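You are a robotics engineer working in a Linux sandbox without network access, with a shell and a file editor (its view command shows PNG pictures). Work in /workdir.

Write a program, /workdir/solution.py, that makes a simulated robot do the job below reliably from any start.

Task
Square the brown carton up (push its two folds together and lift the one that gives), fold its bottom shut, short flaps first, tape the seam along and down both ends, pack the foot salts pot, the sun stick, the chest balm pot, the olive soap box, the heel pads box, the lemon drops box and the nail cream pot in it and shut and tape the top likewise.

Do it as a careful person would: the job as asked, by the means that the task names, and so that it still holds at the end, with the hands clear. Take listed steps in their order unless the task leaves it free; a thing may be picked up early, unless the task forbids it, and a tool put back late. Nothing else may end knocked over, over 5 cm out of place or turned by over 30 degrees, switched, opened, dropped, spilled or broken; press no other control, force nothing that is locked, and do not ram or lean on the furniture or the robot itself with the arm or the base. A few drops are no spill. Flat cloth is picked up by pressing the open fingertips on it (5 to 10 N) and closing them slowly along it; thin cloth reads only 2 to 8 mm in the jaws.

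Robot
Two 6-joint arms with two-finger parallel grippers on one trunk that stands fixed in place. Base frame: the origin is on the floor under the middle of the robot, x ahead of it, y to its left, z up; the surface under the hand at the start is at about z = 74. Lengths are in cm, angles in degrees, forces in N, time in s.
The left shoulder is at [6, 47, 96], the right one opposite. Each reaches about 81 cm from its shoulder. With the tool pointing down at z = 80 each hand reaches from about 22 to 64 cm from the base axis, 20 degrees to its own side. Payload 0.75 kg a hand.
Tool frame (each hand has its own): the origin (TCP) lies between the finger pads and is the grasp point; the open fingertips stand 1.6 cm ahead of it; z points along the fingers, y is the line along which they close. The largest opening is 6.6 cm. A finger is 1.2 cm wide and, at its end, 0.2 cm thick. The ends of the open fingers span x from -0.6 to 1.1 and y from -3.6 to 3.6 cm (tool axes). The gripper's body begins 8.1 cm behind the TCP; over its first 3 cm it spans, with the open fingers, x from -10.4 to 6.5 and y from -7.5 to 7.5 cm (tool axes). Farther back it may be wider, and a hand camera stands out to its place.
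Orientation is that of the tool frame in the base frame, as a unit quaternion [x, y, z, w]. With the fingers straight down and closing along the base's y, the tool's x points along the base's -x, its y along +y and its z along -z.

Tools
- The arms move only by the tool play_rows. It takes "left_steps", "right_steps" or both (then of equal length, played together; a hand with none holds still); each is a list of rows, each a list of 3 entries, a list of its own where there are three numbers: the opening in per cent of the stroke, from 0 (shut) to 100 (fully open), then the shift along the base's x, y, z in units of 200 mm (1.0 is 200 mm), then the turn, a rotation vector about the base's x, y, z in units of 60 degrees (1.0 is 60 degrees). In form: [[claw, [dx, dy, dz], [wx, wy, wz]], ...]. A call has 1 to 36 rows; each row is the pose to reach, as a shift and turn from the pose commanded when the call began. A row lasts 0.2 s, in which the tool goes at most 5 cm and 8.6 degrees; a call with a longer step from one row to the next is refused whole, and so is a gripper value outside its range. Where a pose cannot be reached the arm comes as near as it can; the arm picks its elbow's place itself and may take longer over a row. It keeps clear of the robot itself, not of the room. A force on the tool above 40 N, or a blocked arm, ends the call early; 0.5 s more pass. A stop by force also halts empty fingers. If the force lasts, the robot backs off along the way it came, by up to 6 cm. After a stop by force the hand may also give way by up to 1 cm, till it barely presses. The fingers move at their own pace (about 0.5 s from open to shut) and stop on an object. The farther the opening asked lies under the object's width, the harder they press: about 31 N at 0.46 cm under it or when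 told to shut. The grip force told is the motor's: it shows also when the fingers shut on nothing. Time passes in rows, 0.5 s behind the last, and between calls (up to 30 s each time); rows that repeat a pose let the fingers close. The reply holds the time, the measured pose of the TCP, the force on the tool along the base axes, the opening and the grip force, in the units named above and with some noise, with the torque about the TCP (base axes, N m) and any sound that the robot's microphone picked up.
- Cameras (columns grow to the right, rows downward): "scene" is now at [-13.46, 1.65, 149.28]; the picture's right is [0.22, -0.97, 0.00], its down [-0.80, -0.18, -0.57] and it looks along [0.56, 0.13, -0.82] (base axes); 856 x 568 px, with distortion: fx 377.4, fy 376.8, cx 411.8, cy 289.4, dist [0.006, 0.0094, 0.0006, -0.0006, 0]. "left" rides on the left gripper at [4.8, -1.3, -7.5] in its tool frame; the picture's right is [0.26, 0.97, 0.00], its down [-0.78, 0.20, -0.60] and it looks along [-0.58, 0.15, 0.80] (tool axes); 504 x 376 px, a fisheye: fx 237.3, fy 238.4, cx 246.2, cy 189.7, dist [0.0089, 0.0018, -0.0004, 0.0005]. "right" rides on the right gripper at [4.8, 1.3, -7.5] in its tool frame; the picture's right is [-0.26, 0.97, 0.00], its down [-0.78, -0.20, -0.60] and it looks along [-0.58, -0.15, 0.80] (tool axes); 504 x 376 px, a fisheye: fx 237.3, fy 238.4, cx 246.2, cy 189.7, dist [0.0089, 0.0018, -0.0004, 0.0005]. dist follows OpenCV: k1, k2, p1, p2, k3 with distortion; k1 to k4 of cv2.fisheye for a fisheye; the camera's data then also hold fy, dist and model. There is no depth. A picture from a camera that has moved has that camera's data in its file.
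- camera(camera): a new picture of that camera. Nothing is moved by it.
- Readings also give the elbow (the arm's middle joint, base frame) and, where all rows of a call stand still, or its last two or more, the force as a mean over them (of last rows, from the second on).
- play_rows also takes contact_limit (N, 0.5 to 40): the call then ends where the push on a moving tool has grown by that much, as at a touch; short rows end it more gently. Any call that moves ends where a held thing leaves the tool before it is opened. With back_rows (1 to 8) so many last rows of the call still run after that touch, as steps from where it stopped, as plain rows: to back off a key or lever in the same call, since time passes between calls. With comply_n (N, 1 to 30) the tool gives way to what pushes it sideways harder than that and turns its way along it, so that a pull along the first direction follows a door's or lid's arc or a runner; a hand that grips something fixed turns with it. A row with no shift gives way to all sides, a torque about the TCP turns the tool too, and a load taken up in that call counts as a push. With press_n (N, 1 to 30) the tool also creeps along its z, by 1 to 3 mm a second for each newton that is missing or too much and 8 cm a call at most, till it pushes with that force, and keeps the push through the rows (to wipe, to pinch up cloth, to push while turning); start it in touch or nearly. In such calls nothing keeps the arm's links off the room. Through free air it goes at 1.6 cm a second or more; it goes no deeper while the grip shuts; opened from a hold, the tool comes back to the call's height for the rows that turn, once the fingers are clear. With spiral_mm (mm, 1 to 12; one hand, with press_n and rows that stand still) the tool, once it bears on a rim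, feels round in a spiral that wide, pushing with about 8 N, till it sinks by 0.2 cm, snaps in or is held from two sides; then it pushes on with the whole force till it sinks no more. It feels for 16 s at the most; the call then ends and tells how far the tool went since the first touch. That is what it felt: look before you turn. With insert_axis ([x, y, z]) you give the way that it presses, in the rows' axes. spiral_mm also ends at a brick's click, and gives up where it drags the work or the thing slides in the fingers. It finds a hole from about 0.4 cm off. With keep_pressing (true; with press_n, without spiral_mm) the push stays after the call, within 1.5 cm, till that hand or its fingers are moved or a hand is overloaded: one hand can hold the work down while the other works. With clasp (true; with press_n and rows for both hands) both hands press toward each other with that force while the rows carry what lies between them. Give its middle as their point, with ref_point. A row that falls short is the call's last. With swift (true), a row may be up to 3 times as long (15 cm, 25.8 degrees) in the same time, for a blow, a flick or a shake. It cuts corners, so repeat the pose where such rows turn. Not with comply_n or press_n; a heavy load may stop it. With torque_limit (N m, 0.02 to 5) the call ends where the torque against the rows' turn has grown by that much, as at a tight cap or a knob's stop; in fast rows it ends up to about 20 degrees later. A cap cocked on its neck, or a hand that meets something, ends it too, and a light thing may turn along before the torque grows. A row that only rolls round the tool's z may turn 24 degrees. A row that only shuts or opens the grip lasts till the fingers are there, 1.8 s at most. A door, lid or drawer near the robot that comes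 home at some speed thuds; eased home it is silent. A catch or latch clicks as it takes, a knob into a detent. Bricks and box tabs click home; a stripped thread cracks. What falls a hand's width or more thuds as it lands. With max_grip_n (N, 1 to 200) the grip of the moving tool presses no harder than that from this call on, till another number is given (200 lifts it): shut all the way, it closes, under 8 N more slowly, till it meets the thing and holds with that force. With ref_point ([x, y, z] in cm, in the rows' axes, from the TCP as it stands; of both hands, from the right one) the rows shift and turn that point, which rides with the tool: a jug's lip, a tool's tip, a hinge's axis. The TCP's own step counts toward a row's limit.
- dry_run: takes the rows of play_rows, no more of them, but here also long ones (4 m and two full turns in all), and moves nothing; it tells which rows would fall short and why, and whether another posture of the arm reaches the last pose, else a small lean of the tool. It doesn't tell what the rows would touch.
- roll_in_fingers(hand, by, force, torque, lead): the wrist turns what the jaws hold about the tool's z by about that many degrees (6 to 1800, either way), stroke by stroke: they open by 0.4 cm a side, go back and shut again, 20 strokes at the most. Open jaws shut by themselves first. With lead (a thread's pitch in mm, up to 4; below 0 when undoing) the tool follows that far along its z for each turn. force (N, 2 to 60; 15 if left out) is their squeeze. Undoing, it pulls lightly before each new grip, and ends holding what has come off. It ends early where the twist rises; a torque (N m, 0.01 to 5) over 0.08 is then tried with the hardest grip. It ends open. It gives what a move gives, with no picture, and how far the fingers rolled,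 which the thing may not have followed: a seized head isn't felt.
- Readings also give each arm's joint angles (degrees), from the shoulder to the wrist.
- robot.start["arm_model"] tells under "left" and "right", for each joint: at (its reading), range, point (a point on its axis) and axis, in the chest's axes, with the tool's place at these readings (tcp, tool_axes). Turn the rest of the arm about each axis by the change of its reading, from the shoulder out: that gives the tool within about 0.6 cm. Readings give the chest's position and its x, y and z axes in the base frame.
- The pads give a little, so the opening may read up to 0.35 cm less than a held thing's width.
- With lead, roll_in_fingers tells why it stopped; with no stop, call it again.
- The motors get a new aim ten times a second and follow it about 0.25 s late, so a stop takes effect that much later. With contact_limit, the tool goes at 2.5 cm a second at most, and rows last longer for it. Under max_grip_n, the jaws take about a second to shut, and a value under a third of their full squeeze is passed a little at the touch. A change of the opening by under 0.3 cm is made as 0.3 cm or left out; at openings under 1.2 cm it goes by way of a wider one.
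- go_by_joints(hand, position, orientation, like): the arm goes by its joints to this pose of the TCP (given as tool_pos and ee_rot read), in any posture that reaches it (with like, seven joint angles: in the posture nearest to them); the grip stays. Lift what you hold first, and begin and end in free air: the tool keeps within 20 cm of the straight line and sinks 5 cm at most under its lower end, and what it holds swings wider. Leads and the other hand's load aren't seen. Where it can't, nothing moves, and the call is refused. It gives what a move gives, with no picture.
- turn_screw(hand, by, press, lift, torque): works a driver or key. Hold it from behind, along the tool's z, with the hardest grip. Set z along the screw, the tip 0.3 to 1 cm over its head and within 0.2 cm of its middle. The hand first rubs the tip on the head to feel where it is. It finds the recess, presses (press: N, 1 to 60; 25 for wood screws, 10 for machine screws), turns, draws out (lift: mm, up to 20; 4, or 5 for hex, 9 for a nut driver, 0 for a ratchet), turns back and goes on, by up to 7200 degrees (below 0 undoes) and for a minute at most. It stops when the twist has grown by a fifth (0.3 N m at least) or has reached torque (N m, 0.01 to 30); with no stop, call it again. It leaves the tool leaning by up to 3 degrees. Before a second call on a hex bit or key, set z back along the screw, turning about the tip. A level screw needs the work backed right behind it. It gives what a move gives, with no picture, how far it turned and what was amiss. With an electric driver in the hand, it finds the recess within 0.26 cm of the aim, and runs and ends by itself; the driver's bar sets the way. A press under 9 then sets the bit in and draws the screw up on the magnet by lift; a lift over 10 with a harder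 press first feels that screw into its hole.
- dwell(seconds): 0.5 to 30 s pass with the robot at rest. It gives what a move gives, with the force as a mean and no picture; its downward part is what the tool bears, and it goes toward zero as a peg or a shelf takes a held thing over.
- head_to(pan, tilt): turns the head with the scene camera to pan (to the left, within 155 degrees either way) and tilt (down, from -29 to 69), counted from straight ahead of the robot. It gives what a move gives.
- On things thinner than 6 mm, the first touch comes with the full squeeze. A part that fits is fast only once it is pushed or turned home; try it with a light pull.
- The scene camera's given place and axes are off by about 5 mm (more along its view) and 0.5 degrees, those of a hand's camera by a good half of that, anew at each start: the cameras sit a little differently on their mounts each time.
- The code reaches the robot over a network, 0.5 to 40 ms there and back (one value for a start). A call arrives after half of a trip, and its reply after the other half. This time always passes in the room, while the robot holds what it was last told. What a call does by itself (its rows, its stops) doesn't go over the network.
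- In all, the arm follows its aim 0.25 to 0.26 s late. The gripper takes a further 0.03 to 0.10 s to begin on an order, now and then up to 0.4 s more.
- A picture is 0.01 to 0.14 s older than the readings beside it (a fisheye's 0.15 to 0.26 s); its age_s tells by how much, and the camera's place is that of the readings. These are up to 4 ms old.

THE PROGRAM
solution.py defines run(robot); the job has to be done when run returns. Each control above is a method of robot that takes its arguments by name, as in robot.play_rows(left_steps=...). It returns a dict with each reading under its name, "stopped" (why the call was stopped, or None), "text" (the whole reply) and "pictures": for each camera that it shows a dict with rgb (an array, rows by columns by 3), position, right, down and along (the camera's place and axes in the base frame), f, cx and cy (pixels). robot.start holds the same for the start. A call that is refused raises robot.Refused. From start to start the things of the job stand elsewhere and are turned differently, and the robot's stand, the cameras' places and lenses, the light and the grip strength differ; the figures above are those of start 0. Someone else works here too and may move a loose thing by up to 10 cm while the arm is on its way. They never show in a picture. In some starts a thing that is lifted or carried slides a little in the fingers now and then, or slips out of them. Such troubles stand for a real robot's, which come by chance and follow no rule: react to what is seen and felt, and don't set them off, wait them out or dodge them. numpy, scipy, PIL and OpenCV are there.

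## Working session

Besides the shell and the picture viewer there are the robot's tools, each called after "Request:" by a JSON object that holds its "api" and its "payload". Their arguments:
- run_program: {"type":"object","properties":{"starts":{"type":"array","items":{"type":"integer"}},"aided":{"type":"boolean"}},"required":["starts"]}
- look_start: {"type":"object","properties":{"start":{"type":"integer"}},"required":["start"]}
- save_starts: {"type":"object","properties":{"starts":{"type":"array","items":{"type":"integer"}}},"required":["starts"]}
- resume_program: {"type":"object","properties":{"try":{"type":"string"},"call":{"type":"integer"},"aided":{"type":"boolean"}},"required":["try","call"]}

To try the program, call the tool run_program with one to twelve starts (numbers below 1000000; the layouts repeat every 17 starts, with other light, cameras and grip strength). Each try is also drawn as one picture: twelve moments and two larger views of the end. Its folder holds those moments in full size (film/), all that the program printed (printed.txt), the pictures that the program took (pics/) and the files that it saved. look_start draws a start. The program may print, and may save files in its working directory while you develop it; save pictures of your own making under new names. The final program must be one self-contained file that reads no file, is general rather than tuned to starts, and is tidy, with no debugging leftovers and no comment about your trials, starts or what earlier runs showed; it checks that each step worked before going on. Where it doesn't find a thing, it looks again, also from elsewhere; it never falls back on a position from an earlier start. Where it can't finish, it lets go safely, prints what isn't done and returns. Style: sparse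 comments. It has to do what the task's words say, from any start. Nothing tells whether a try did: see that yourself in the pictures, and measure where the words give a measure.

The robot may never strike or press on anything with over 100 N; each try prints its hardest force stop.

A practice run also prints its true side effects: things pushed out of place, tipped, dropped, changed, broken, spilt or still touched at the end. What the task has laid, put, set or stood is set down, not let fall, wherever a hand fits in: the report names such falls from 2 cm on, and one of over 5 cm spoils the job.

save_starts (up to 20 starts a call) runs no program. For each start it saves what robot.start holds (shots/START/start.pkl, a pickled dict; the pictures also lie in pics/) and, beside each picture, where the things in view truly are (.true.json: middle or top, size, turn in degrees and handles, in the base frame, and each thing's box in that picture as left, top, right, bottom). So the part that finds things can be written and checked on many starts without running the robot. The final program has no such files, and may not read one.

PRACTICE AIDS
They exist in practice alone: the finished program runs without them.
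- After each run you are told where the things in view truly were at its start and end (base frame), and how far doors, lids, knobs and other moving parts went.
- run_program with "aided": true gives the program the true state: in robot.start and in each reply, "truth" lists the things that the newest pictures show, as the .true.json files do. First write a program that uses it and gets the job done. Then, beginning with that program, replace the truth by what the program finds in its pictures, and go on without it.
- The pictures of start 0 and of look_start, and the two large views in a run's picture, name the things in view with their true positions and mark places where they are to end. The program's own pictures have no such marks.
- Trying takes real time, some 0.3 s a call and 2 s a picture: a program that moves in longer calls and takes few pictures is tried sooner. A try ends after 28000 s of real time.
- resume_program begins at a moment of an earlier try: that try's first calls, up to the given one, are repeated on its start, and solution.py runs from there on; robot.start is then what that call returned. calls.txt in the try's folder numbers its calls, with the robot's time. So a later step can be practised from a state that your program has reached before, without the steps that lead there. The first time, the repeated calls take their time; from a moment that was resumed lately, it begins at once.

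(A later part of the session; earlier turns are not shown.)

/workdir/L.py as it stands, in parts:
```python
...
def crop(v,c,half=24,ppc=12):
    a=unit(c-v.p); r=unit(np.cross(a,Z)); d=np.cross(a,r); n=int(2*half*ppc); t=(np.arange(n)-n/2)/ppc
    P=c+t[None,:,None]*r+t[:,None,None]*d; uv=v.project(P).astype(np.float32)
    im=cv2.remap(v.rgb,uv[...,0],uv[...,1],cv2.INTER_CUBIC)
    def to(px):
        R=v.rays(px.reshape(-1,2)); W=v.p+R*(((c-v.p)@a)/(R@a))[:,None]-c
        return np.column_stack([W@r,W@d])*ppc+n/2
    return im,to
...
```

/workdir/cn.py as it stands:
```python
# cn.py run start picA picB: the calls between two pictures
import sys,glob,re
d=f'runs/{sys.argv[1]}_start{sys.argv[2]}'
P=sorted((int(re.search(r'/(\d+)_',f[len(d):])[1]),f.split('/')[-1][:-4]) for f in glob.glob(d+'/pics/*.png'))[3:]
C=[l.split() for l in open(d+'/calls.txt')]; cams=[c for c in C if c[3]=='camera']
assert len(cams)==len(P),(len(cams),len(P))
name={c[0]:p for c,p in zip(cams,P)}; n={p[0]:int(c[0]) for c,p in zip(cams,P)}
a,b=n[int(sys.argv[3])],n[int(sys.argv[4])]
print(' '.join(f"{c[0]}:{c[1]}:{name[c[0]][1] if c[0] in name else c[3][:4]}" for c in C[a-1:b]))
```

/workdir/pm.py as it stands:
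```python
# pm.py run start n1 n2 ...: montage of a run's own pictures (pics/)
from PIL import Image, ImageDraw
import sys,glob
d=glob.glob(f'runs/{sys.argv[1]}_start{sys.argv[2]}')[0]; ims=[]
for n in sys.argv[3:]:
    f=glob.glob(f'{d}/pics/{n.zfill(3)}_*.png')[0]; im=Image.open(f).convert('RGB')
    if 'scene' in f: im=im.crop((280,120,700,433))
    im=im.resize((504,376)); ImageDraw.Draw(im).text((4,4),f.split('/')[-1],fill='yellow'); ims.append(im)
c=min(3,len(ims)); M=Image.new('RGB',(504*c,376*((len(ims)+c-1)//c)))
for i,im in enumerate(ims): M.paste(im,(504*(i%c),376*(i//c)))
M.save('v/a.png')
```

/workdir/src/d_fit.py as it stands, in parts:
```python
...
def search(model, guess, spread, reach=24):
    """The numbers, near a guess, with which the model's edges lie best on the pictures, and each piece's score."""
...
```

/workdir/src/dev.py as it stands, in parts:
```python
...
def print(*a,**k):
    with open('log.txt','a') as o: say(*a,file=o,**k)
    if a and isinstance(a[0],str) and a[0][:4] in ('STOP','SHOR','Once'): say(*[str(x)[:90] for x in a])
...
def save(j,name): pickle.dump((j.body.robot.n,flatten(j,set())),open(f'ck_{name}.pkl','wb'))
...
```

```bash
cd /workdir && cat > cd.py <<'EOF'
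# cd.py run start from to: call durations
import sys,glob,re
d=f'runs/{sys.argv[1]}_start{sys.argv[2]}'
P=sorted((int(re.search(r'/(\d+)_',f[len(d):])[1]),f.split('/')[-1][:-4]) for f in glob.glob(d+'/pics/*.png'))[3:]
C=[l.split() for l in open(d+'/calls.txt')]; cams=[c for c in C if c[3]=='camera']
name={c[0]:p for c,p in zip(cams,P)}; a,b=map(int,sys.argv[3:5]); out=[]
for i in range(a-1,min(b,len(C))):
    c=C[i]; dt=float(c[1])-float(C[i-1][1])
    out.append(f"[{c[0]}={name[c[0]][1][:5]}]" if c[0] in name else ('J' if c[3][0]=='g' else '')+f'{dt:.1f}')
print(' '.join(out))
EOF
python cd.py 118 35 215 470; echo; python cd.py 118 36 215 470
```

```text
1.8 0.7 1.5 1.1 1.6 1.9 0.7 [222=255_s] [223=256_s] 3.2 0.9 2.5 1.0 0.9 0.9 [230=263_s] 1.5 2.5 7.6 1.5 2.3 5.2 3.1 3.3 2.9 0.7 3.4 0.7 [243=277_s] [244=278_l] [245=279_r] 4.9 0.7 0.7 0.7 1.8 1.1 5.7 1.3 1.1 1.6 1.9 0.7 [258=293_s] [259=294_l] [260=295_r] 7.0 J1.2 3.6 0.7 0.7 0.8 1.3 1.3 0.9 2.5 2.4 1.5 3.7 J1.1 3.3 0.8 [277=313_s] [278=314_l] [279=315_r] 5.4 J1.2 3.5 0.7 0.7 0.7 1.5 1.3 0.9 2.5 2.4 1.5 3.8 J1.1 4.0 0.7 [296=333_s] [297=334_l] [298=335_r] 3.0 0.7 0.8 1.7 1.1 3.1 1.4 1.1 1.5 1.9 0.7 [310=347_s] [311=348_l] [312=349_r] 4.5 J1.2 1.3 0.7 2.7 0.8 0.7 0.7 6.6 4.3 3.7 1.7 J1.1 3.0 0.7 [328=366_s] [329=367_l] 6.0 0.8 0.7 5.9 3.5 [335=373_s] [336=374_l] 1.4 3.8 1.1 1.1 1.3 2.2 0.7 [344=382_s] [345=383_r] 3.6 0.7 0.7 [349=387_s] [350=388_r] 2.6 1.1 3.1 1.1 1.8 5.1 [357=395_s] 1.7 0.8 2.1 1.9 5.5 4.6 6.1 4.1 2.2 4.1 2.3 4.9 4.7 0.7 4.6 1.0 1.2 3.5 5.8 J0.7 0.8 3.2 J0.7 0.8 [382=422_s] [383=423_l] [384=424_r] [385=425_s] 2.0 0.7 [388=428_l] 1.8 0.7 [391=431_r] 5.1 J1.1 2.7 0.7 2.0 0.7 0.7 0.7 1.4 3.3 7.7 3.3 2.1 2.7 2.7 J1.1 2.7 0.8 4.5 0.7 [412=453_s] [413=454_l] [414=455_r] 3.3 0.7 0.8 0.7 1.7 1.3 3.1 1.4 1.1 1.5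 2.2 0.7 [427=468_s] [428=469_l] [429=470_r] 3.2 0.7 2.0 0.7 0.7 0.8 1.3 5.6 2.9 2.1 0.8 1.5 0.7 [443=484_s] [444=485_l] [445=486_r] 4.9 0.8 2.7 0.7 0.7 [451=492_l] 2.4 0.7 2.3 1.1 2.8 0.7 [458=499_l] 1.8 0.7 0.8 1.5 0.9 1.5 2.8 0.7 4.9 0.7 0.7 0.7

0.8 [216=249_r] 1.8 1.5 1.2 1.5 4.0 0.7 0.7 [224=258_r] 2.4 3.5 1.1 3.6 0.7 [230=265_r] 1.6 0.7 0.7 1.5 1.2 1.5 2.1 0.7 [239=274_s] 3.2 0.7 [242=277_l] 3.1 0.7 [245=280_s] 3.2 1.0 2.3 0.9 0.7 0.8 [252=287_s] 1.5 2.5 7.3 1.5 2.4 5.1 3.1 3.3 3.1 0.7 3.4 0.7 [265=301_s] [266=302_l] [267=303_r] 4.5 0.8 0.7 1.8 1.1 5.5 1.3 1.1 1.6 1.9 0.7 [279=316_s] [280=317_l] [281=318_r] 6.4 J1.1 3.0 0.7 0.8 0.7 1.3 1.3 1.4 2.5 2.3 1.5 4.4 0.7 [296=334_s] [297=335_l] [298=336_r] 9.0 2.3 0.8 0.7 0.7 1.3 1.3 0.9 2.5 2.3 1.6 3.9 J1.1 4.1 0.7 [314=353_s] [315=354_l] [316=355_r] 3.3 0.7 0.7 1.7 1.2 3.1 1.3 1.1 1.5 1.9 0.7 [328=367_s] [329=368_l] [330=369_r] 4.6 J1.1 1.7 0.8 2.7 0.7 0.7 0.7 6.6 4.3 3.7 2.3 J1.1 2.9 0.8 [346=386_s] [347=387_l] 6.5 0.7 0.7 0.7 5.9 3.3 [354=394_s] [355=395_l] 1.4 3.7 1.1 1.1 1.3 2.4 0.7 [363=403_s] [364=404_r] 3.7 0.7 0.7 0.8 [369=409_s] [370=410_r] 2.6 1.1 3.1 1.1 1.7 5.0 0.7 [378=418_s] 1.6 0.7 2.1 1.9 5.5 4.6 6.1 4.1 2.1 4.1 2.3 5.2 4.6 5.1 1.2 1.5 3.5 5.8 0.7 3.1 0.8 [400=442_s] [401=443_l] [402=444_r] [403=445_s] 2.1 0.8 [406=448_l] 1.7 0.7 [409=451_r] 4.7 J1.1 3.1 0.7 1.7 0.8 0.8 0.7 1.3 3.3 7.9 3.1 2.2 2.7 2.7 J1.1 2.5 0.8 4.5 0.7 [430=473_s] [431=474_l] [432=475_r] 3.4 0.8 0.7 0.7 1.7 1.1 3.2 1.3 1.1 1.6 1.7 0.7 [445=488_s] [446=489_l] [447=490_r] 3.2 0.7 1.9 0.8 0.7 1.3 5.5 2.9 2.0 0.7 1.5 0.7 [460=503_s] [461=504_l] [462=505_r] 5.4 0.7 2.1 0.8 0.7 [468=511_l] 2.4 2.3
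```

Request:
{"api": "resume_program", "payload": {"try": "118_start35", "call": 372}}

```text
start 35: the program ran to its end; ended at 612 s after 3 calls; force stops 1, the hardest at 40 N; side effects: pk carton back bottom is still touched; pk gun is still touched; picture: runs/123_start35/film.png
truly, at the start (base frame, cm): foot salts pot middle [54.0, 7.9, 78.6], turned 25.0 degrees; brown carton inside top [33.0, 6.0, 82.7], turned -90.0 degrees; sun stick middle [52.0, -22.6, 78.8], turned -163.0 degrees; chest balm pot middle [62.3, 28.5, 76.1], turned -100.0 degrees; olive soap box middle [37.2, 33.1, 78.6], turned 13.0 degrees; heel pads box middle [65.8, -28.4, 77.5], turned 111.0 degrees; lemon drops box middle [29.6, -23.6, 77.9], turned 28.0 degrees; nail cream pot middle [40.5, 25.3, 77.4], turned 8.0 degrees; brown carton back bottom flap middle [28.6, -9.0, 76.0], turned to 0.0 degrees (shut 90.0, open 0.0); brown carton left wall middle [37.5, 9.5, 75.7], turned to 2.0 degrees (shut 90.0, open 0.0); brown carton left bottom flap middle [29.0, 9.5, 75.7], turned to 0.0 degrees (shut 90.0, open 0.0); brown carton back wall middle [37.5, -9.0, 76.0], turned to 178.0 degrees (shut 90.0, open 0.0); brown carton left top flap middle [46.0, 9.5, 75.7], turned to 0.0 degrees (shut 90.0, open 0.0); brown carton front bottom flap middle [28.6, 6.0, 75.1], turned to 0.0 degrees (shut 90.0, open 0.0); packing board middle [37.5, -1.5, 74.4], turned -90.0 degrees; brown carton front top flap middle [46.4, 6.0, 75.1], turned to 0.0 degrees (shut 90.0, open 0.0)
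truly, at the end (base frame, cm): brown carton middle [44.8, 4.5, 75.1], turned -63.0 degrees; foot salts pot middle [43.2, 40.5, 78.6], turned -80.0 degrees; sun stick middle [42.7, -53.2, 77.9], turned 106.0 degrees; chest balm pot middle [51.2, 40.4, 77.0], turned -14.0 degrees; olive soap box middle [37.1, 36.1, 78.8], turned 6.0 degrees; heel pads box middle [50.9, -53.4, 77.5], turned 91.0 degrees; lemon drops box middle [34.5, -53.1, 77.0], turned -89.0 degrees; nail cream pot middle [34.7, 40.7, 77.4], turned 67.0 degrees; brown carton back bottom flap middle [43.1, -10.6, 85.3], turned to -32.3 degrees (shut 90.0, open 0.0); red tape gun middle [38.8, -41.2, 77.9], turned 0.0 degrees; brown carton back wall middle [50.5, -6.8, 83.3], turned to 148.5 degrees (shut 90.0, open 0.0); brown carton right bottom flap middle [45.1, -14.9, 79.0], turned to -0.1 degrees (shut 90.0, open 0.0); packing board middle [37.5, -1.5, 74.4], turned -90.0 degrees; brown carton front bottom flap middle [36.8, 0.5, 75.1], turned to 0.3 degrees (shut 90.0, open 0.0); brown carton left bottom flap middle [35.0, 4.8, 79.3], turned to 1.3 degrees (shut 90.0, open 0.0); brown carton left wall middle [42.6, 8.7, 79.4], turned to 31.5 degrees (shut 90.0, open 0.0)
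truly, parts that move: brown carton back bottom flap turns from 90 (shut) to 0 (open) degrees: 0 at the start, -84.7 to 0 on the way, -32.3 at the end; brown carton left wall turns from 90 (shut) to 0 (open) degrees: 2 at the start, 2 to 109.3 on the way, 31.5 at the end; brown carton left bottom flap turns from 90 (shut) to 0 (open) degrees: 0 at the start, 0 to 3.1 on the way, 1.3 at the end; brown carton back wall turns from 90 (shut) to 0 (open) degrees: 178 at the start, 45 to 178 on the way, 148.5 at the end; brown carton left top flap turns from 90 (shut) to 0 (open) degrees: 0 at the start, 0 to 0.8 on the way, 0.8 at the end; brown carton front bottom flap turns from 90 (shut) to 0 (open) degrees: 0 at the start, -0.2 to 0.5 on the way, 0.3 at the end; brown carton front top flap turns from 90 (shut) to 0 (open) degrees: 0 at the start, 0 to 1.2 on the way, 1.1 at the end; brown carton right bottom flap turns from 90 (shut) to 0 (open) degrees: -0 at the start, -0.1 to -0 on the way, -0.1 at the end
time_s: 611.8 | left_tool_pos: [38.28, -7.04, 86.86] | left_ee_rot: [-0.577, 0.626, -0.28, -0.443] | left_ft_force: [-0.2, 1.8, 1.8] | left_wrist_torque: [-0.06, 0.06, 0.02] | left_opening: 0.0 | left_grip_force: 23.6 | left_joint angles: [44.9, 48.6, 0.0, 72.6, 78.7, 52.2, 80.2] | right_tool_pos: [34.08, -42.67, 78.17] | right_ee_rot: [0.997, 0.067, 0.012, 0.037] | right_ft_force: [-0.1, 0.8, 14.6] | right_wrist_torque: [0.45, 0.29, 0.01] | right_opening: 2.18 | right_grip_force: 32.7 | right_joint angles: [11.9, 13.3, 0.0, 135.8, -8.8, 30.4, -168.3] | stops so far: 1, the hardest at 40 N
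```

```bash
cd /workdir && python pm.py 118 35 387 388 395 422 810 815 816 819 820 829 854 857; cp v/a.png v/b.png; python cd.py 118 35 755 821; cat src/e_calib.py | sed -n 85,135p
```

```text
3.4 [756=801_s] [757=802_l] 1.4 3.7 1.1 1.1 1.3 2.2 0.7 [765=810_s] [766=811_r] 3.6 0.7 0.7 [770=815_s] [771=816_r] 1.0 0.7 [774=819_s] [775=820_r] 2.6 1.1 3.2 1.1 1.7 4.7 0.7 1.0 [784=829_s] 1.6 0.7 0.8 2.1 1.9 5.5 4.6 6.1 4.1 2.2 4.3 2.3 4.9 4.4 0.7 5.2 1.2 1.5 3.5 5.8 0.7 2.9 0.8 [808=854_s] [809=855_l] [810=856_r] [811=857_s] 2.0 0.7 [814=860_l] 1.8 0.7 [817=863_r] 3.0 0.7 4.0 0.7
    a = (np.arange(count)[:, None] + (0, .5, 1)) * 360 / count
    return Edges(np.stack([x + radius * cos(a), y + radius * sin(a), z + 0 * a], -1), np.full(count, kind))


GUN_EDGES = joined(ring(3.75, .95, 80.3, 5.4, 14, STEP), ring(3.75, .95, 80.3, 3.67, 12, EITHER), edges([
    ((-15.3, -3, 79.3), (-2.7, -3, 79.3), STEP, 6), ((-15.3, -.7, 79.3), (-2.7, -.7, 79.3), STEP, 6),
    ((-15.3, -3, 79.3), (-15.3, -.7, 79.3), STEP, 1), ((-2.7, -3, 79.3), (-2.7, -.7, 79.3), STEP, 1)]))
GUN_PARTS = {'gun handle': ((-15.6, -3.5, 75.5), (-2, -.3, 79.6)), 'gun roll': ((-1.8, -4.6, 75), (9.3, 6.5, 80.5)),
             'gun head': ((8, -6.6, 75), (15.8, 2, 80.6))}


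def find_gun(views, near, turns=(0,)):
    guesses = [near + guess for guess in itertools.product((0, -6, 6), (0, -6, 6), turns)]
    gun, score = best_search(lambda x: [sketch(view, placed(GUN_EDGES, *x)) for view in views], guesses, (3, 3, 5))
    return gun if score.mean() > .2 else None


def gun_blocks(gun):
    blocks = {name: between_corners(*corners) for name, corners in GUN_PARTS.items()}
    return {name: Block(rz(gun[2]) @ b.centre + (*gun[:2], 0), rz(gun[2]), b.half) for name, b in blocks.items()}


def seen_from(arm, view, joints, errors, bench):
    """Where a hand's view was truly taken, going by the bench in it; None if that doesn't show well."""
    eyes = [arm.eye(view, joints, errors + by * np.eye(12)[joint]) for joint, by in ((0, 0), (3, -8), (3, 8), (5, -8), (5, 8))]
    guesses = [np.r_[p - view.p, turn_of(R @ view.R.T)] for p, R in eyes]
    error, score = best_search(lambda x: [sketch(view, bench, eye=view.nudged(x))], guesses, (1, 1, 1, 3, 3, 3), 30)
    return view.nudged(error) if score.sum() > 22 else None


def errors_of(arm, x):
    return x[12:24] if arm.sign > 0 else x[24:]


def agreed(x, sightings):
    """Moves the bench and sets the arms' errors so that the hands' cameras come to where they were seen to be."""
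    def changed(by):
        G = rz(by[2])[:2, :2]
        return np.r_[x[:3] + by[:3], x[:2] + by[:2] + G @ (x[3:5] - x[:2]), x[5] + by[2], x[6:12], by[3:]]

    def misfit(by):
        now, misses = changed(by), [by / np.r_[2, 2, 2, ARM_ERRORS, ARM_ERRORS]]
        for arm, view, joints, seen in sightings:
            p, R = arm.eye(view, joints, errors_of(arm, now))
            misses += [(p - (*now[:2], 0) - rz(by[2]) @ (seen[0] - (*x[:2], 0))) / .2, turn_of(R @ seen[1].T @ rz(-by[2])) / .4]
        return np.concatenate(misses)

    return changed(least_squares(misfit, np.r_[0, 0, 0, x[12:]], loss='soft_l1', ftol=1e-3).x)


def fit_errors(body, scene, shots, board, flat):
```

View /workdir/v/b.png

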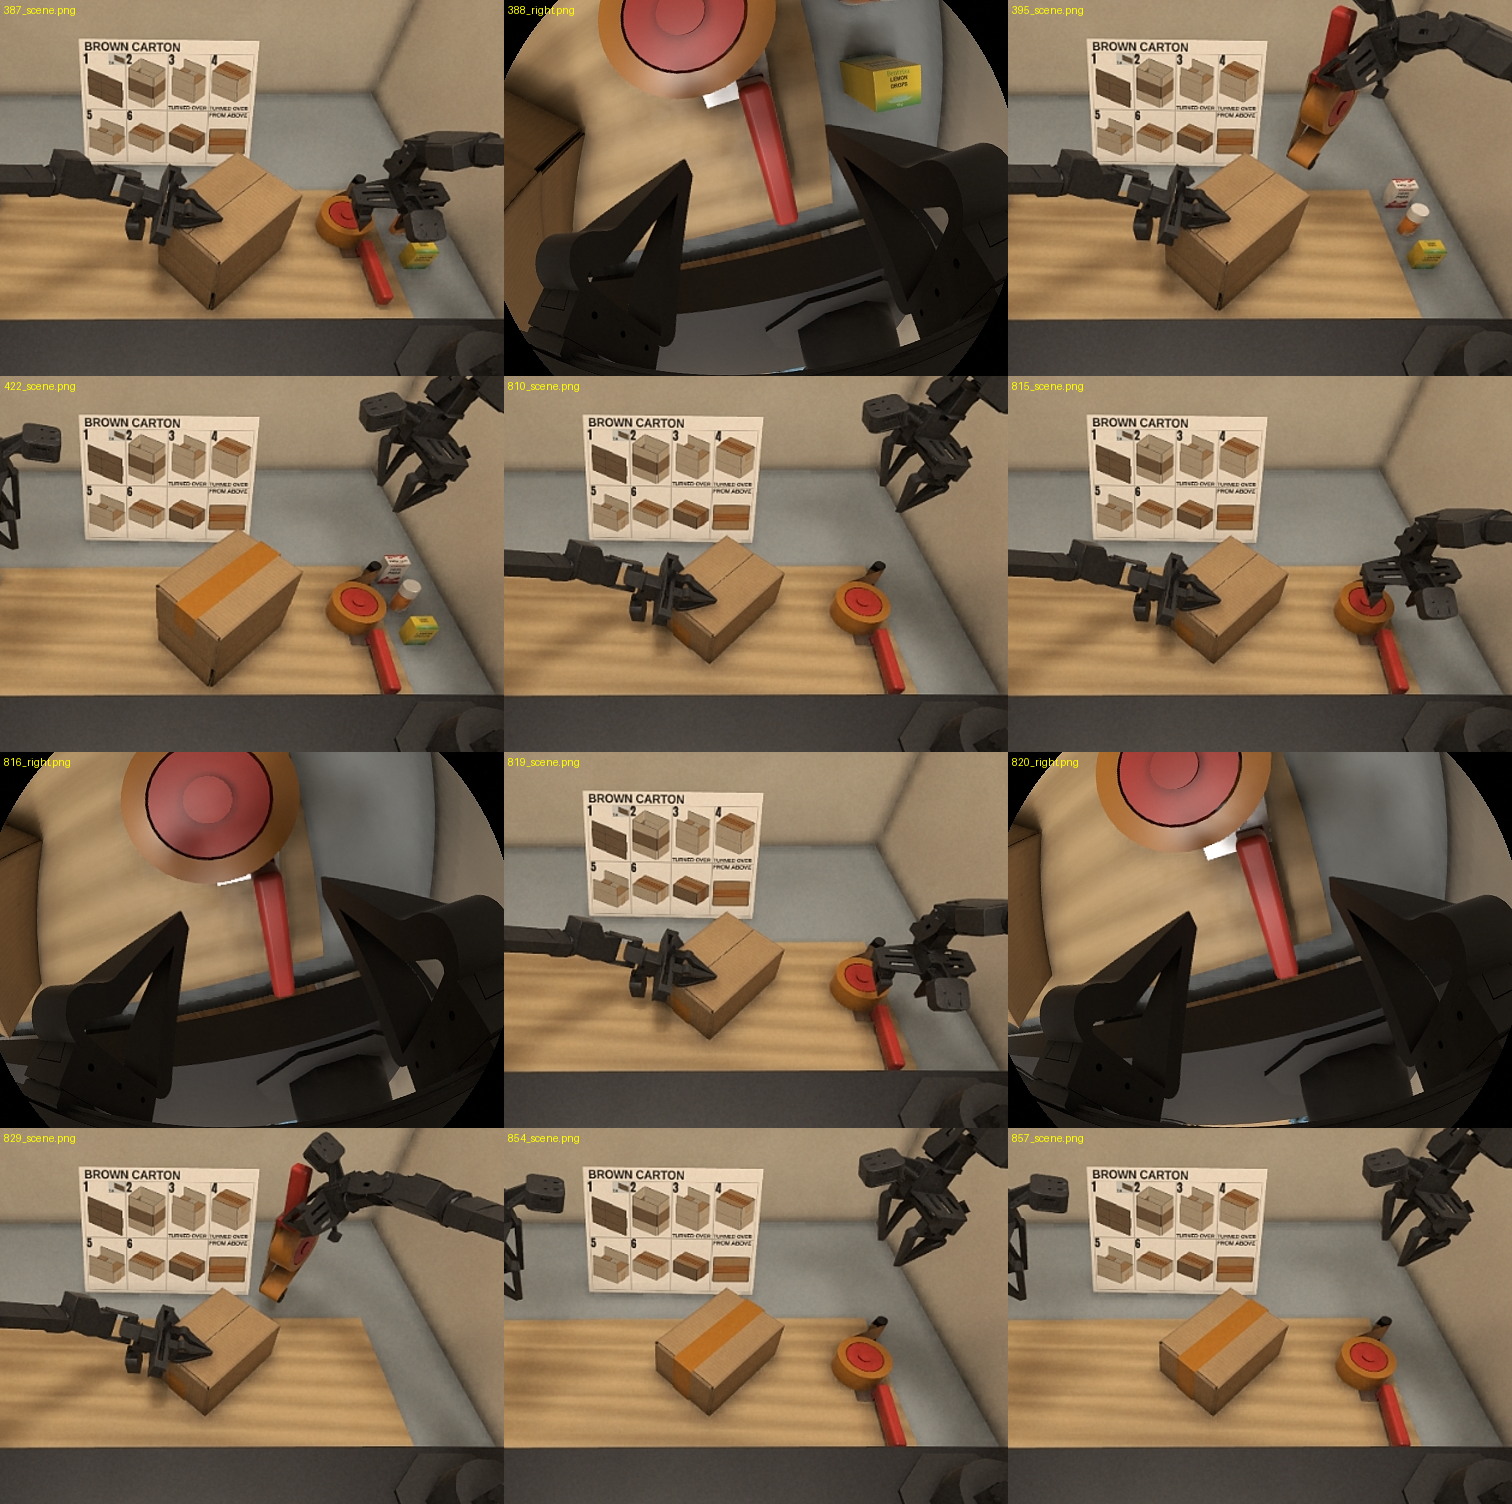

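```bash
cd /workdir && head -3 solution.py && sed -n 368,376p runs/118_start35/calls.txt && sed -n 368,376p runs/121_start35/calls.txt && sed -n 368,373p runs/123_start35/calls.txt
```

```text
def run(robot):
    print(' | '.join(l for l in robot.start['text'].split('\n') if not l.startswith(('chest','head','left_el','right_el','right joints','left joints'))))
    for c in ('scene','right','left'):
368 594.6 s play_rows
369 599.5 s play_rows
370 604.2 s play_rows
371 604.9 s play_rows
372 609.5 s play_rows
373 610.5 s play_rows
374 611.7 s play_rows
375 615.2 s play_rows
376 621.0 s play_rows
368 594.6 s play_rows
369 599.5 s play_rows
370 604.2 s play_rows
371 604.9 s play_rows
372 609.5 s play_rows
373 610.5 s play_rows
374 611.7 s play_rows
375 615.2 s play_rows
376 621.0 s play_rows
368 596.4 s play_rows
369 601.3 s play_rows
370 605.9 s play_rows
371 606.6 s play_rows
372 611.8 s play_rows
373 611.8 s camera
```

Request:
{"api": "resume_program", "payload": {"try": "121_start35", "call": 373}}

```text
start 35: the program ran to its end; ended at 613 s after 3 calls; force stops 1, the hardest at 77 N; side effects: pk board is still touched; pk carton back bottom is still touched; picture: runs/124_start35/film.png
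truly, at the start (base frame, cm): foot salts pot middle [54.0, 7.9, 78.6], turned 25.0 degrees; brown carton inside top [33.0, 6.0, 82.7], turned -90.0 degrees; sun stick middle [52.0, -22.6, 78.8], turned -163.0 degrees; chest balm pot middle [62.3, 28.5, 76.1], turned -100.0 degrees; olive soap box middle [37.2, 33.1, 78.6], turned 13.0 degrees; heel pads box middle [65.8, -28.4, 77.5], turned 111.0 degrees; lemon drops box middle [29.6, -23.6, 77.9], turned 28.0 degrees; nail cream pot middle [40.5, 25.3, 77.4], turned 8.0 degrees; brown carton back bottom flap middle [28.6, -9.0, 76.0], turned to 0.0 degrees (shut 90.0, open 0.0); brown carton left wall middle [37.5, 9.5, 75.7], turned to 2.0 degrees (shut 90.0, open 0.0); brown carton left bottom flap middle [29.0, 9.5, 75.7], turned to 0.0 degrees (shut 90.0, open 0.0); brown carton back wall middle [37.5, -9.0, 76.0], turned to 178.0 degrees (shut 90.0, open 0.0); brown carton left top flap middle [46.0, 9.5, 75.7], turned to 0.0 degrees (shut 90.0, open 0.0); brown carton front bottom flap middle [28.6, 6.0, 75.1], turned to 0.0 degrees (shut 90.0, open 0.0); packing board middle [37.5, -1.5, 74.4], turned -90.0 degrees; brown carton front top flap middle [46.4, 6.0, 75.1], turned to 0.0 degrees (shut 90.0, open 0.0)
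truly, at the end (base frame, cm): brown carton middle [44.8, 4.5, 75.1], turned -63.0 degrees; foot salts pot middle [43.2, 40.5, 78.6], turned -80.0 degrees; sun stick middle [42.7, -53.2, 77.9], turned 106.0 degrees; chest balm pot middle [51.2, 40.4, 77.0], turned -14.0 degrees; olive soap box middle [37.1, 36.1, 78.8], turned 6.0 degrees; heel pads box middle [50.9, -53.4, 77.5], turned 91.0 degrees; lemon drops box middle [34.5, -53.1, 77.0], turned -89.0 degrees; nail cream pot middle [34.7, 40.7, 77.4], turned 67.0 degrees; brown carton back bottom flap middle [43.1, -10.6, 85.3], turned to -32.3 degrees (shut 90.0, open 0.0); red tape gun middle [38.8, -41.2, 77.8], turned 0.0 degrees; brown carton back wall middle [50.5, -6.9, 83.3], turned to 148.5 degrees (shut 90.0, open 0.0); brown carton right bottom flap middle [45.1, -14.9, 79.0], turned to -0.1 degrees (shut 90.0, open 0.0); packing board middle [37.5, -1.5, 74.4], turned -90.0 degrees; brown carton front bottom flap middle [36.8, 0.5, 75.1], turned to 0.3 degrees (shut 90.0, open 0.0); brown carton left bottom flap middle [35.1, 4.8, 79.3], turned to 1.3 degrees (shut 90.0, open 0.0); brown carton left wall middle [42.6, 8.7, 79.4], turned to 31.5 degrees (shut 90.0, open 0.0)
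truly, parts that move: brown carton back bottom flap turns from 90 (shut) to 0 (open) degrees: 0 at the start, -32.3 to 0 on the way, -32.3 at the end; brown carton left wall turns from 90 (shut) to 0 (open) degrees: 2 at the start, 2 to 31.5 on the way, 31.5 at the end; brown carton left bottom flap turns from 90 (shut) to 0 (open) degrees: 0 at the start, 0 to 1.3 on the way, 1.3 at the end; brown carton back wall turns from 90 (shut) to 0 (open) degrees: 178 at the start, 148.5 to 178 on the way, 148.5 at the end; brown carton left top flap turns from 90 (shut) to 0 (open) degrees: 0 at the start, 0 to 0 on the way, 0 at the end; brown carton front bottom flap turns from 90 (shut) to 0 (open) degrees: 0 at the start, 0 to 0.3 on the way, 0.3 at the end; brown carton front top flap turns from 90 (shut) to 0 (open) degrees: 0 at the start, 0 to 0 on the way, 0 at the end; brown carton right bottom flap turns from 90 (shut) to 0 (open) degrees: -0.1 at the start, -0.1 to -0.1 on the way, -0.1 at the end
time_s: 612.7 | left_tool_pos: [38.28, -7.02, 86.83] | left_ee_rot: [-0.577, 0.627, -0.28, -0.443] | left_ft_force: [0.4, 1.4, 0.3] | left_wrist_torque: [-0.11, 0.12, -0.04] | left_opening: 0.0 | left_grip_force: 23.6 | left_joint angles: [44.9, 48.6, 0.0, 72.5, 78.7, 52.2, 80.2] | right_tool_pos: [33.88, -42.88, 76.73] | right_ee_rot: [0.996, 0.08, 0.007, 0.041] | right_ft_force: [-1.3, 1.4, 1.6] | right_wrist_torque: [0.1, -0.12, -0.05] | right_opening: 6.2 | right_grip_force: 0.1 | right_joint angles: [11.8, 16.1, 0.0, 136.1, -10.3, 27.9, -168.3] | stops so far: 2, the hardest at 77 N | stopped in row 2 (right hand): the force on the tool passed its limit at 77 N (the readings are from after the stop); the commanded pose is now the measured one
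```

```bash
cd /workdir && python pm.py 118 33 545 546 555 560 570 573 577 583 594; python cn.py 118 33 555 583
```

```text
513:846.9:555_right 514:848.0:play 515:852.3:play 516:853.0:play 517:853.7:play 518:854.0:560_right 519:856.2:play 520:856.9:play 521:858.0:play 522:858.9:play 523:859.6:go_b 524:860.3:play 525:863.7:play 526:864.4:go_b 527:865.1:play 528:865.5:570_scene 529:870.7:play 530:871.4:play 531:871.7:573_right 532:874.1:play 533:874.8:play 534:875.5:play 535:875.9:577_right 536:878.3:play 537:881.4:play 538:882.5:play 539:889.5:play 540:890.2:play 541:890.5:583_right
```

View /workdir/v/a.png

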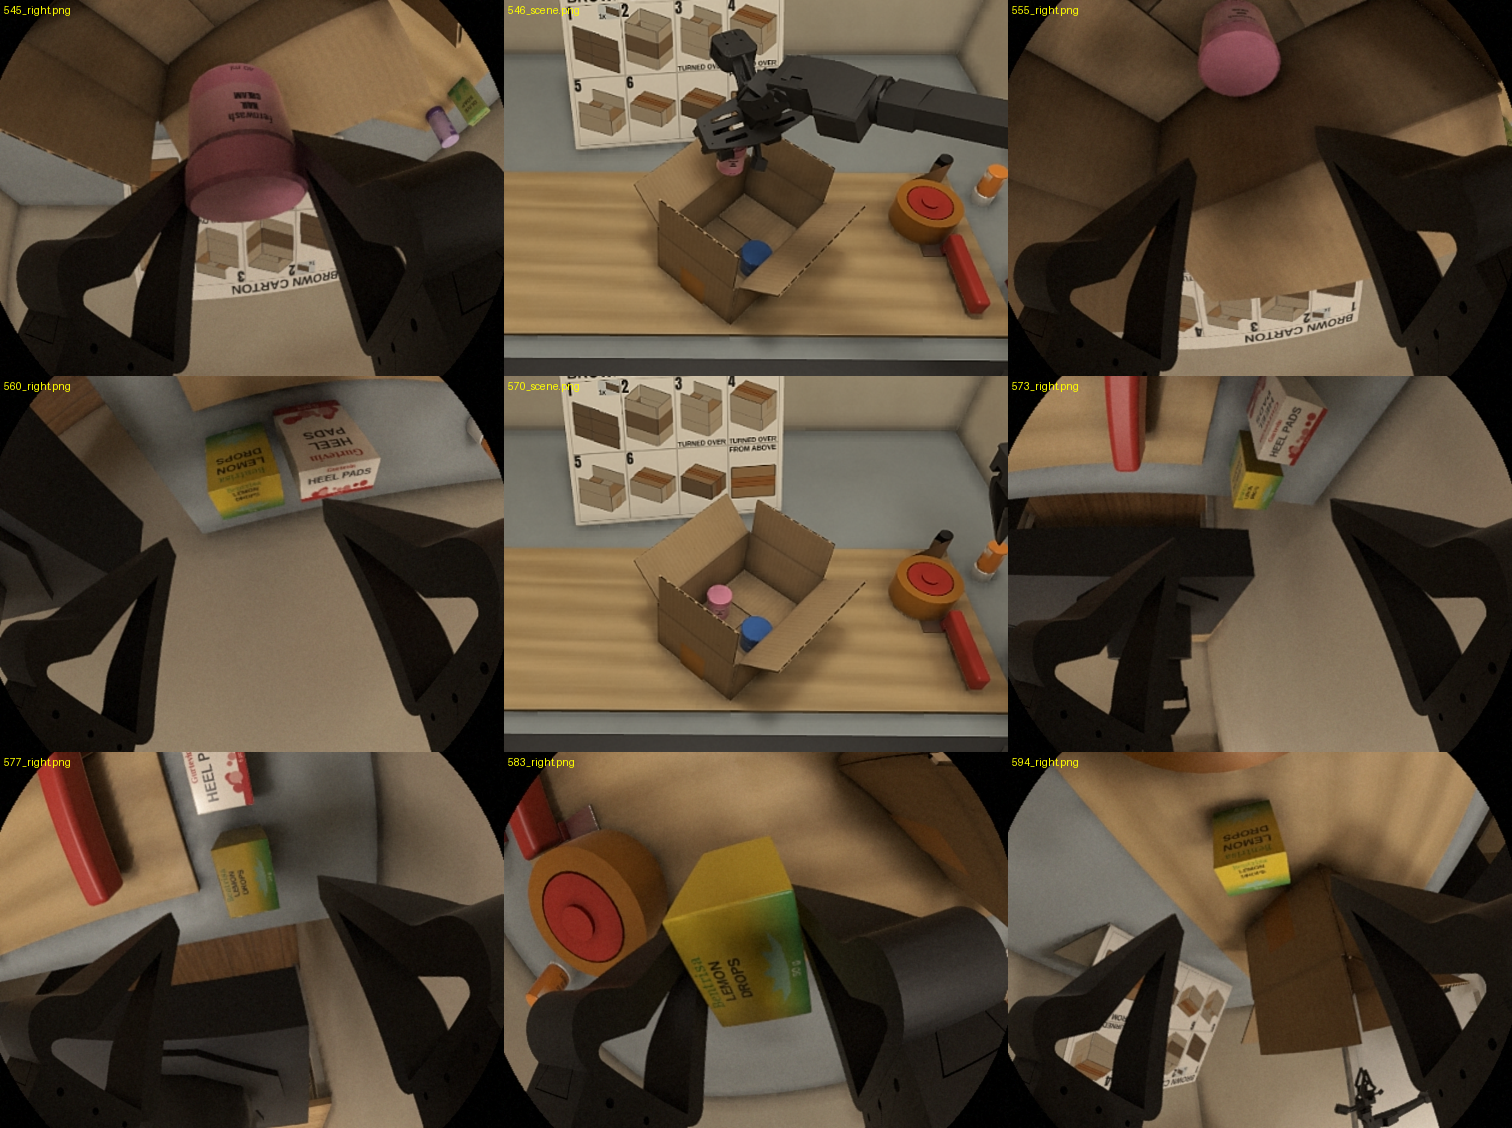

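```bash
cd /workdir && python - <<'EOF'
from PIL import Image, ImageDraw
import glob
d='runs/118_start33/pics/'
ims=[]
for n in ['071_scene','075_right','076_right','080_right','091_right','140_right','145_right','153_right','230_right','235_right','241_right','250_scene','426_scene','456_scene','486_scene','504_scene']:
    im=Image.open(d+n+'.png').convert('RGB')
    if 'scene' in n: im=im.crop((480,170,800,409))
    im=im.resize((400,298),Image.LANCZOS); ImageDraw.Draw(im).text((4,4),n,fill='yellow'); ims.append(im)
M=Image.new('RGB',(400*4,298*4))
for i,im in enumerate(ims): M.paste(im,(400*(i%4),298*(i//4)))
M.save('v/a.png')
EOF
sed -n 100,215p src/f_items.py
```

```text
        at, painted = self.spots @ pixels, np.zeros(area.shape)
        for i, hues in enumerate(self.hues):
            painted[:, self.spot_band == i] = sample(view.hue(hues), at[:, self.spot_band == i], UNSEEN)
        nearness = distance.mean() / distance
        score = ((2 * painted - .9) * area).sum(1) * nearness ** 2 / (self.size[0] * self.size[2])
        if not outline:
            return score
        a, b = pixels[:, self.rims[:, 0]], pixels[:, self.rims[:, 1]]
        length = np.linalg.norm(b - a, axis=2) + 1e-6
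        nx, ny = np.moveaxis((b - a)[..., ::-1] * (1, -1) / length[..., None], -1, 0)[..., None]
        length = length * (facing[:, self.rims[:, 2]] * facing[:, self.rims[:, 3]] < 0)
        along = a[:, :, None] + (b - a)[:, :, None] * vec(.12, .38, .62, .88)[:, None]
        xx, xy, yy = np.moveaxis(sample(view.slopes, along), -1, 0)
        edge = np.sqrt((xx * nx * nx + 2 * xy * nx * ny + yy * ny * ny).clip(0))
        usual = 2 * (self.size[0] + self.size[2]) * view.focal[0] / distance.mean()
        return score + ((2 * edge / (edge + .07) - .5).mean(2) * length).sum(1) / usual

    def shows_in(self, view):
        return self.likeness(view, self.centre[None], self.axes[None])[0] > .5

    def posed(self, x, floor):
        """Poses from rows of (x, y, spin, two tilts, lift), and how far either end is off the floor."""
        tilts = Rotation.from_rotvec(np.radians(x[:, 3:6] * (1, 1, 0)))
        axes = (tilts * Rotation.from_euler('z', x[:, 2:3], True)).as_matrix()
        corners = self.corners @ axes.transpose(0, 2, 1) + x[:, None, :3] * (1, 1, 0)
        ends = (floor(corners) - corners[..., 2]).reshape(len(x), 2, -1).max(2)
        return np.column_stack([x[:, :2], ends.max(1) + x[:, 5]]), axes, np.ptp(ends, axis=1)

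    def best_pose(self, views, floor, crowd, spread, rounds):
        rng = np.random.default_rng(0)
        for i in range(rounds):
            centres, axes, unborne = self.posed(crowd, floor)
            score = sum(self.likeness(view, centres, axes) for view in views) / len(views) - .2 * crowd[:, 5] ** 2
            if spread[3]:
                score -= .05 * unborne.clip(0, 3) + .05
            order = np.argsort(-score)[:16]
            best, top = crowd[order], score[order[0]]
            crowd = scattered(best, spread * .75 ** i, rng)
        return top, best[0]

    def fit(self, views, floor, near, within=2.5):
        """Takes the pose round a place that suits the views best, standing or toppled, and returns how well it does."""
        rng = np.random.default_rng(1)
        spin = 0 if self.round else 1
        crowd = np.column_stack([near[:2] + rng.uniform(-within, within, (1400, 2)), spin * rng.uniform(0, 180, 1400),
                                 np.zeros((1400, 3))])
        crowd[::2, 3] = 180
        standing = self.best_pose(views, floor, crowd[:600], vec(.6, .6, 15 * spin, 0, 0, 0), 9)
        heading, tilt = rng.uniform(0, 360, 1400), np.minimum(rng.uniform(15, 130, 1400), 90)
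        crowd[:, 3:5] = np.column_stack([-sin(heading), cos(heading)]) * tilt[:, None]
        crowd[:, 2] = spin * (heading + 90 * rng.integers(0, 2, 1400))
        toppled = self.best_pose(views, floor, crowd, vec(.6, .6, 10 * spin, 10, 10, .15), 13)
        score, x = toppled if toppled[0] > standing[0] and np.hypot(*toppled[1][3:5]) > 12 else standing
        self.centre, self.axes = (part[0] for part in self.posed(x[None], floor)[:2])
        return score

    def adjust(self, views, spread, about):
        """Shifts and turns it about a pose, in its axes, to suit the views; returns how well the last one does."""
        rng = np.random.default_rng(0)
        crowd = np.vstack([np.zeros(6), rng.normal(0, spread, (600, 6))])
        for i in range(9):
            turns = Rotation.from_rotvec(np.radians(crowd[:, 3:] @ about.R.T)).as_matrix()
            centres, axes = about.p + turns @ (self.centre - about.p) + crowd[:, :3] @ about.R.T, turns @ self.axes
            scores = [self.likeness(view, centres, axes) for view in views]
            order = np.argsort(((crowd / (spread + 1e-9)) ** 2).sum(1) * .01 - sum(scores))[:16]
            crowd = scattered(crowd[order], spread * .6 * .7 ** i, rng)
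        self.centre, self.axes = centres[order[0]], axes[order[0]]
        return scores[-1][order[0]]

    def track(self, view):
        """Corrects the pose a little by a view from close by; says whether the item is still there."""
        was, upright = Pose(self.centre, np.eye(3)), self.tilt < 1
        spread = vec(.5, .5, .15, 0, 0, 0 if self.round else 5) if upright else vec(.5, .5, .3, 3, 3, 3)
        score = self.adjust(self.views[-1:] * (not upright) + [view], spread, was)  #D self.score = score
        return score > .35 and math.dist(was.p, self.centre) < 1.6

    def hold_seen(self, view, tool, hold):
        """How it sits in the fingers, as the hand's own camera shows it. A swivel has to show clearly to count."""
        straight, swivelled = self.held(tool, hold), self.held(tool, hold)
        scores = (straight.adjust([view], vec(.6, .05, .5, 0, 0, 0), tool),
                  swivelled.adjust([view], vec(.6, .05, .5, 0, 25, 0), tool))
        held = swivelled if scores[1] > scores[0] + .2 else straight  #D self.score = max(scores)
        return hold._replace(p=(tool.p - held.centre) @ held.axes, R=held.axes.T @ tool.R) if max(scores) > .6 else hold

    def likely_places(self, view, floor, count=3):
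        spots = np.array([(x, y, 77.5) for x in np.arange(20, 78, 1.5) for y in np.arange(-66, 66, 1.5)])
        marked = sample(cv2.blur(view.shares[self.mark] * view.clear, (21, 21)), view.project(spots))
        spots, marked = spots[marked > .005], marked[marked > .005]
        places = []
        if len(spots):
            rests = ((0, 0, 0, 0), (90, 0, 0, 0), (90, 0, 70, 0), (0, 90, 0, 0), (0, -90, 0, 0), (90, 0, -90, 0))
            poses = [self.posed(np.column_stack([spots[:, :2], np.tile(rest, (len(spots), 1))]), floor) for rest in rests]
            scores = np.max([self.likeness(view, *pose[:2], outline=False) for pose in poses], 0)
            scores = scores + 6 * marked.clip(0, .08)
            for spot in spots[np.argsort(-scores)]:
                if len(places) < count and all(np.linalg.norm(spot - place) > 5 for place in places):
                    places.append(spot)
        return places

    def balls(self):
        """The item as balls, in its own frame."""
        width, thickness, height = self.size
        return np.array([(x, 0, z, thickness / 2) for x in {(thickness - width) / 2, (width - thickness) / 2}
                         for z in np.linspace(thickness - height, height - thickness, 3) / 2])

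    def holds(self):
        """Ways to hold it: the pitch from its top, the worth, and the tool's poses in the item's frame."""
        reach = self.size[2] / 2
        for pitch, depth, past in itertools.product(range(-180, 180, 15), {1.2, 2, min(3, reach)}, (1, .3)):
            if past < 1 and not 25 < abs(pitch) < 155:
                continue
            for end in (1, -1) if 70 < abs(pitch) < 110 else (np.sign(cos(pitch)),):
                turns = [rz(spin) @ ry(pitch) @ DOWN for spin in range(0, 360, 15 if self.round else 90)]
                tip = end * (reach - depth) * Z
                yield pitch, min(depth, 2.2) / 2 + past - abs(wrap(pitch, 180)) / 90, [
                    tip_at(tip + past * R[:, 2], R, min(STROKE, self.width(R) + 3)) for R in turns]
```

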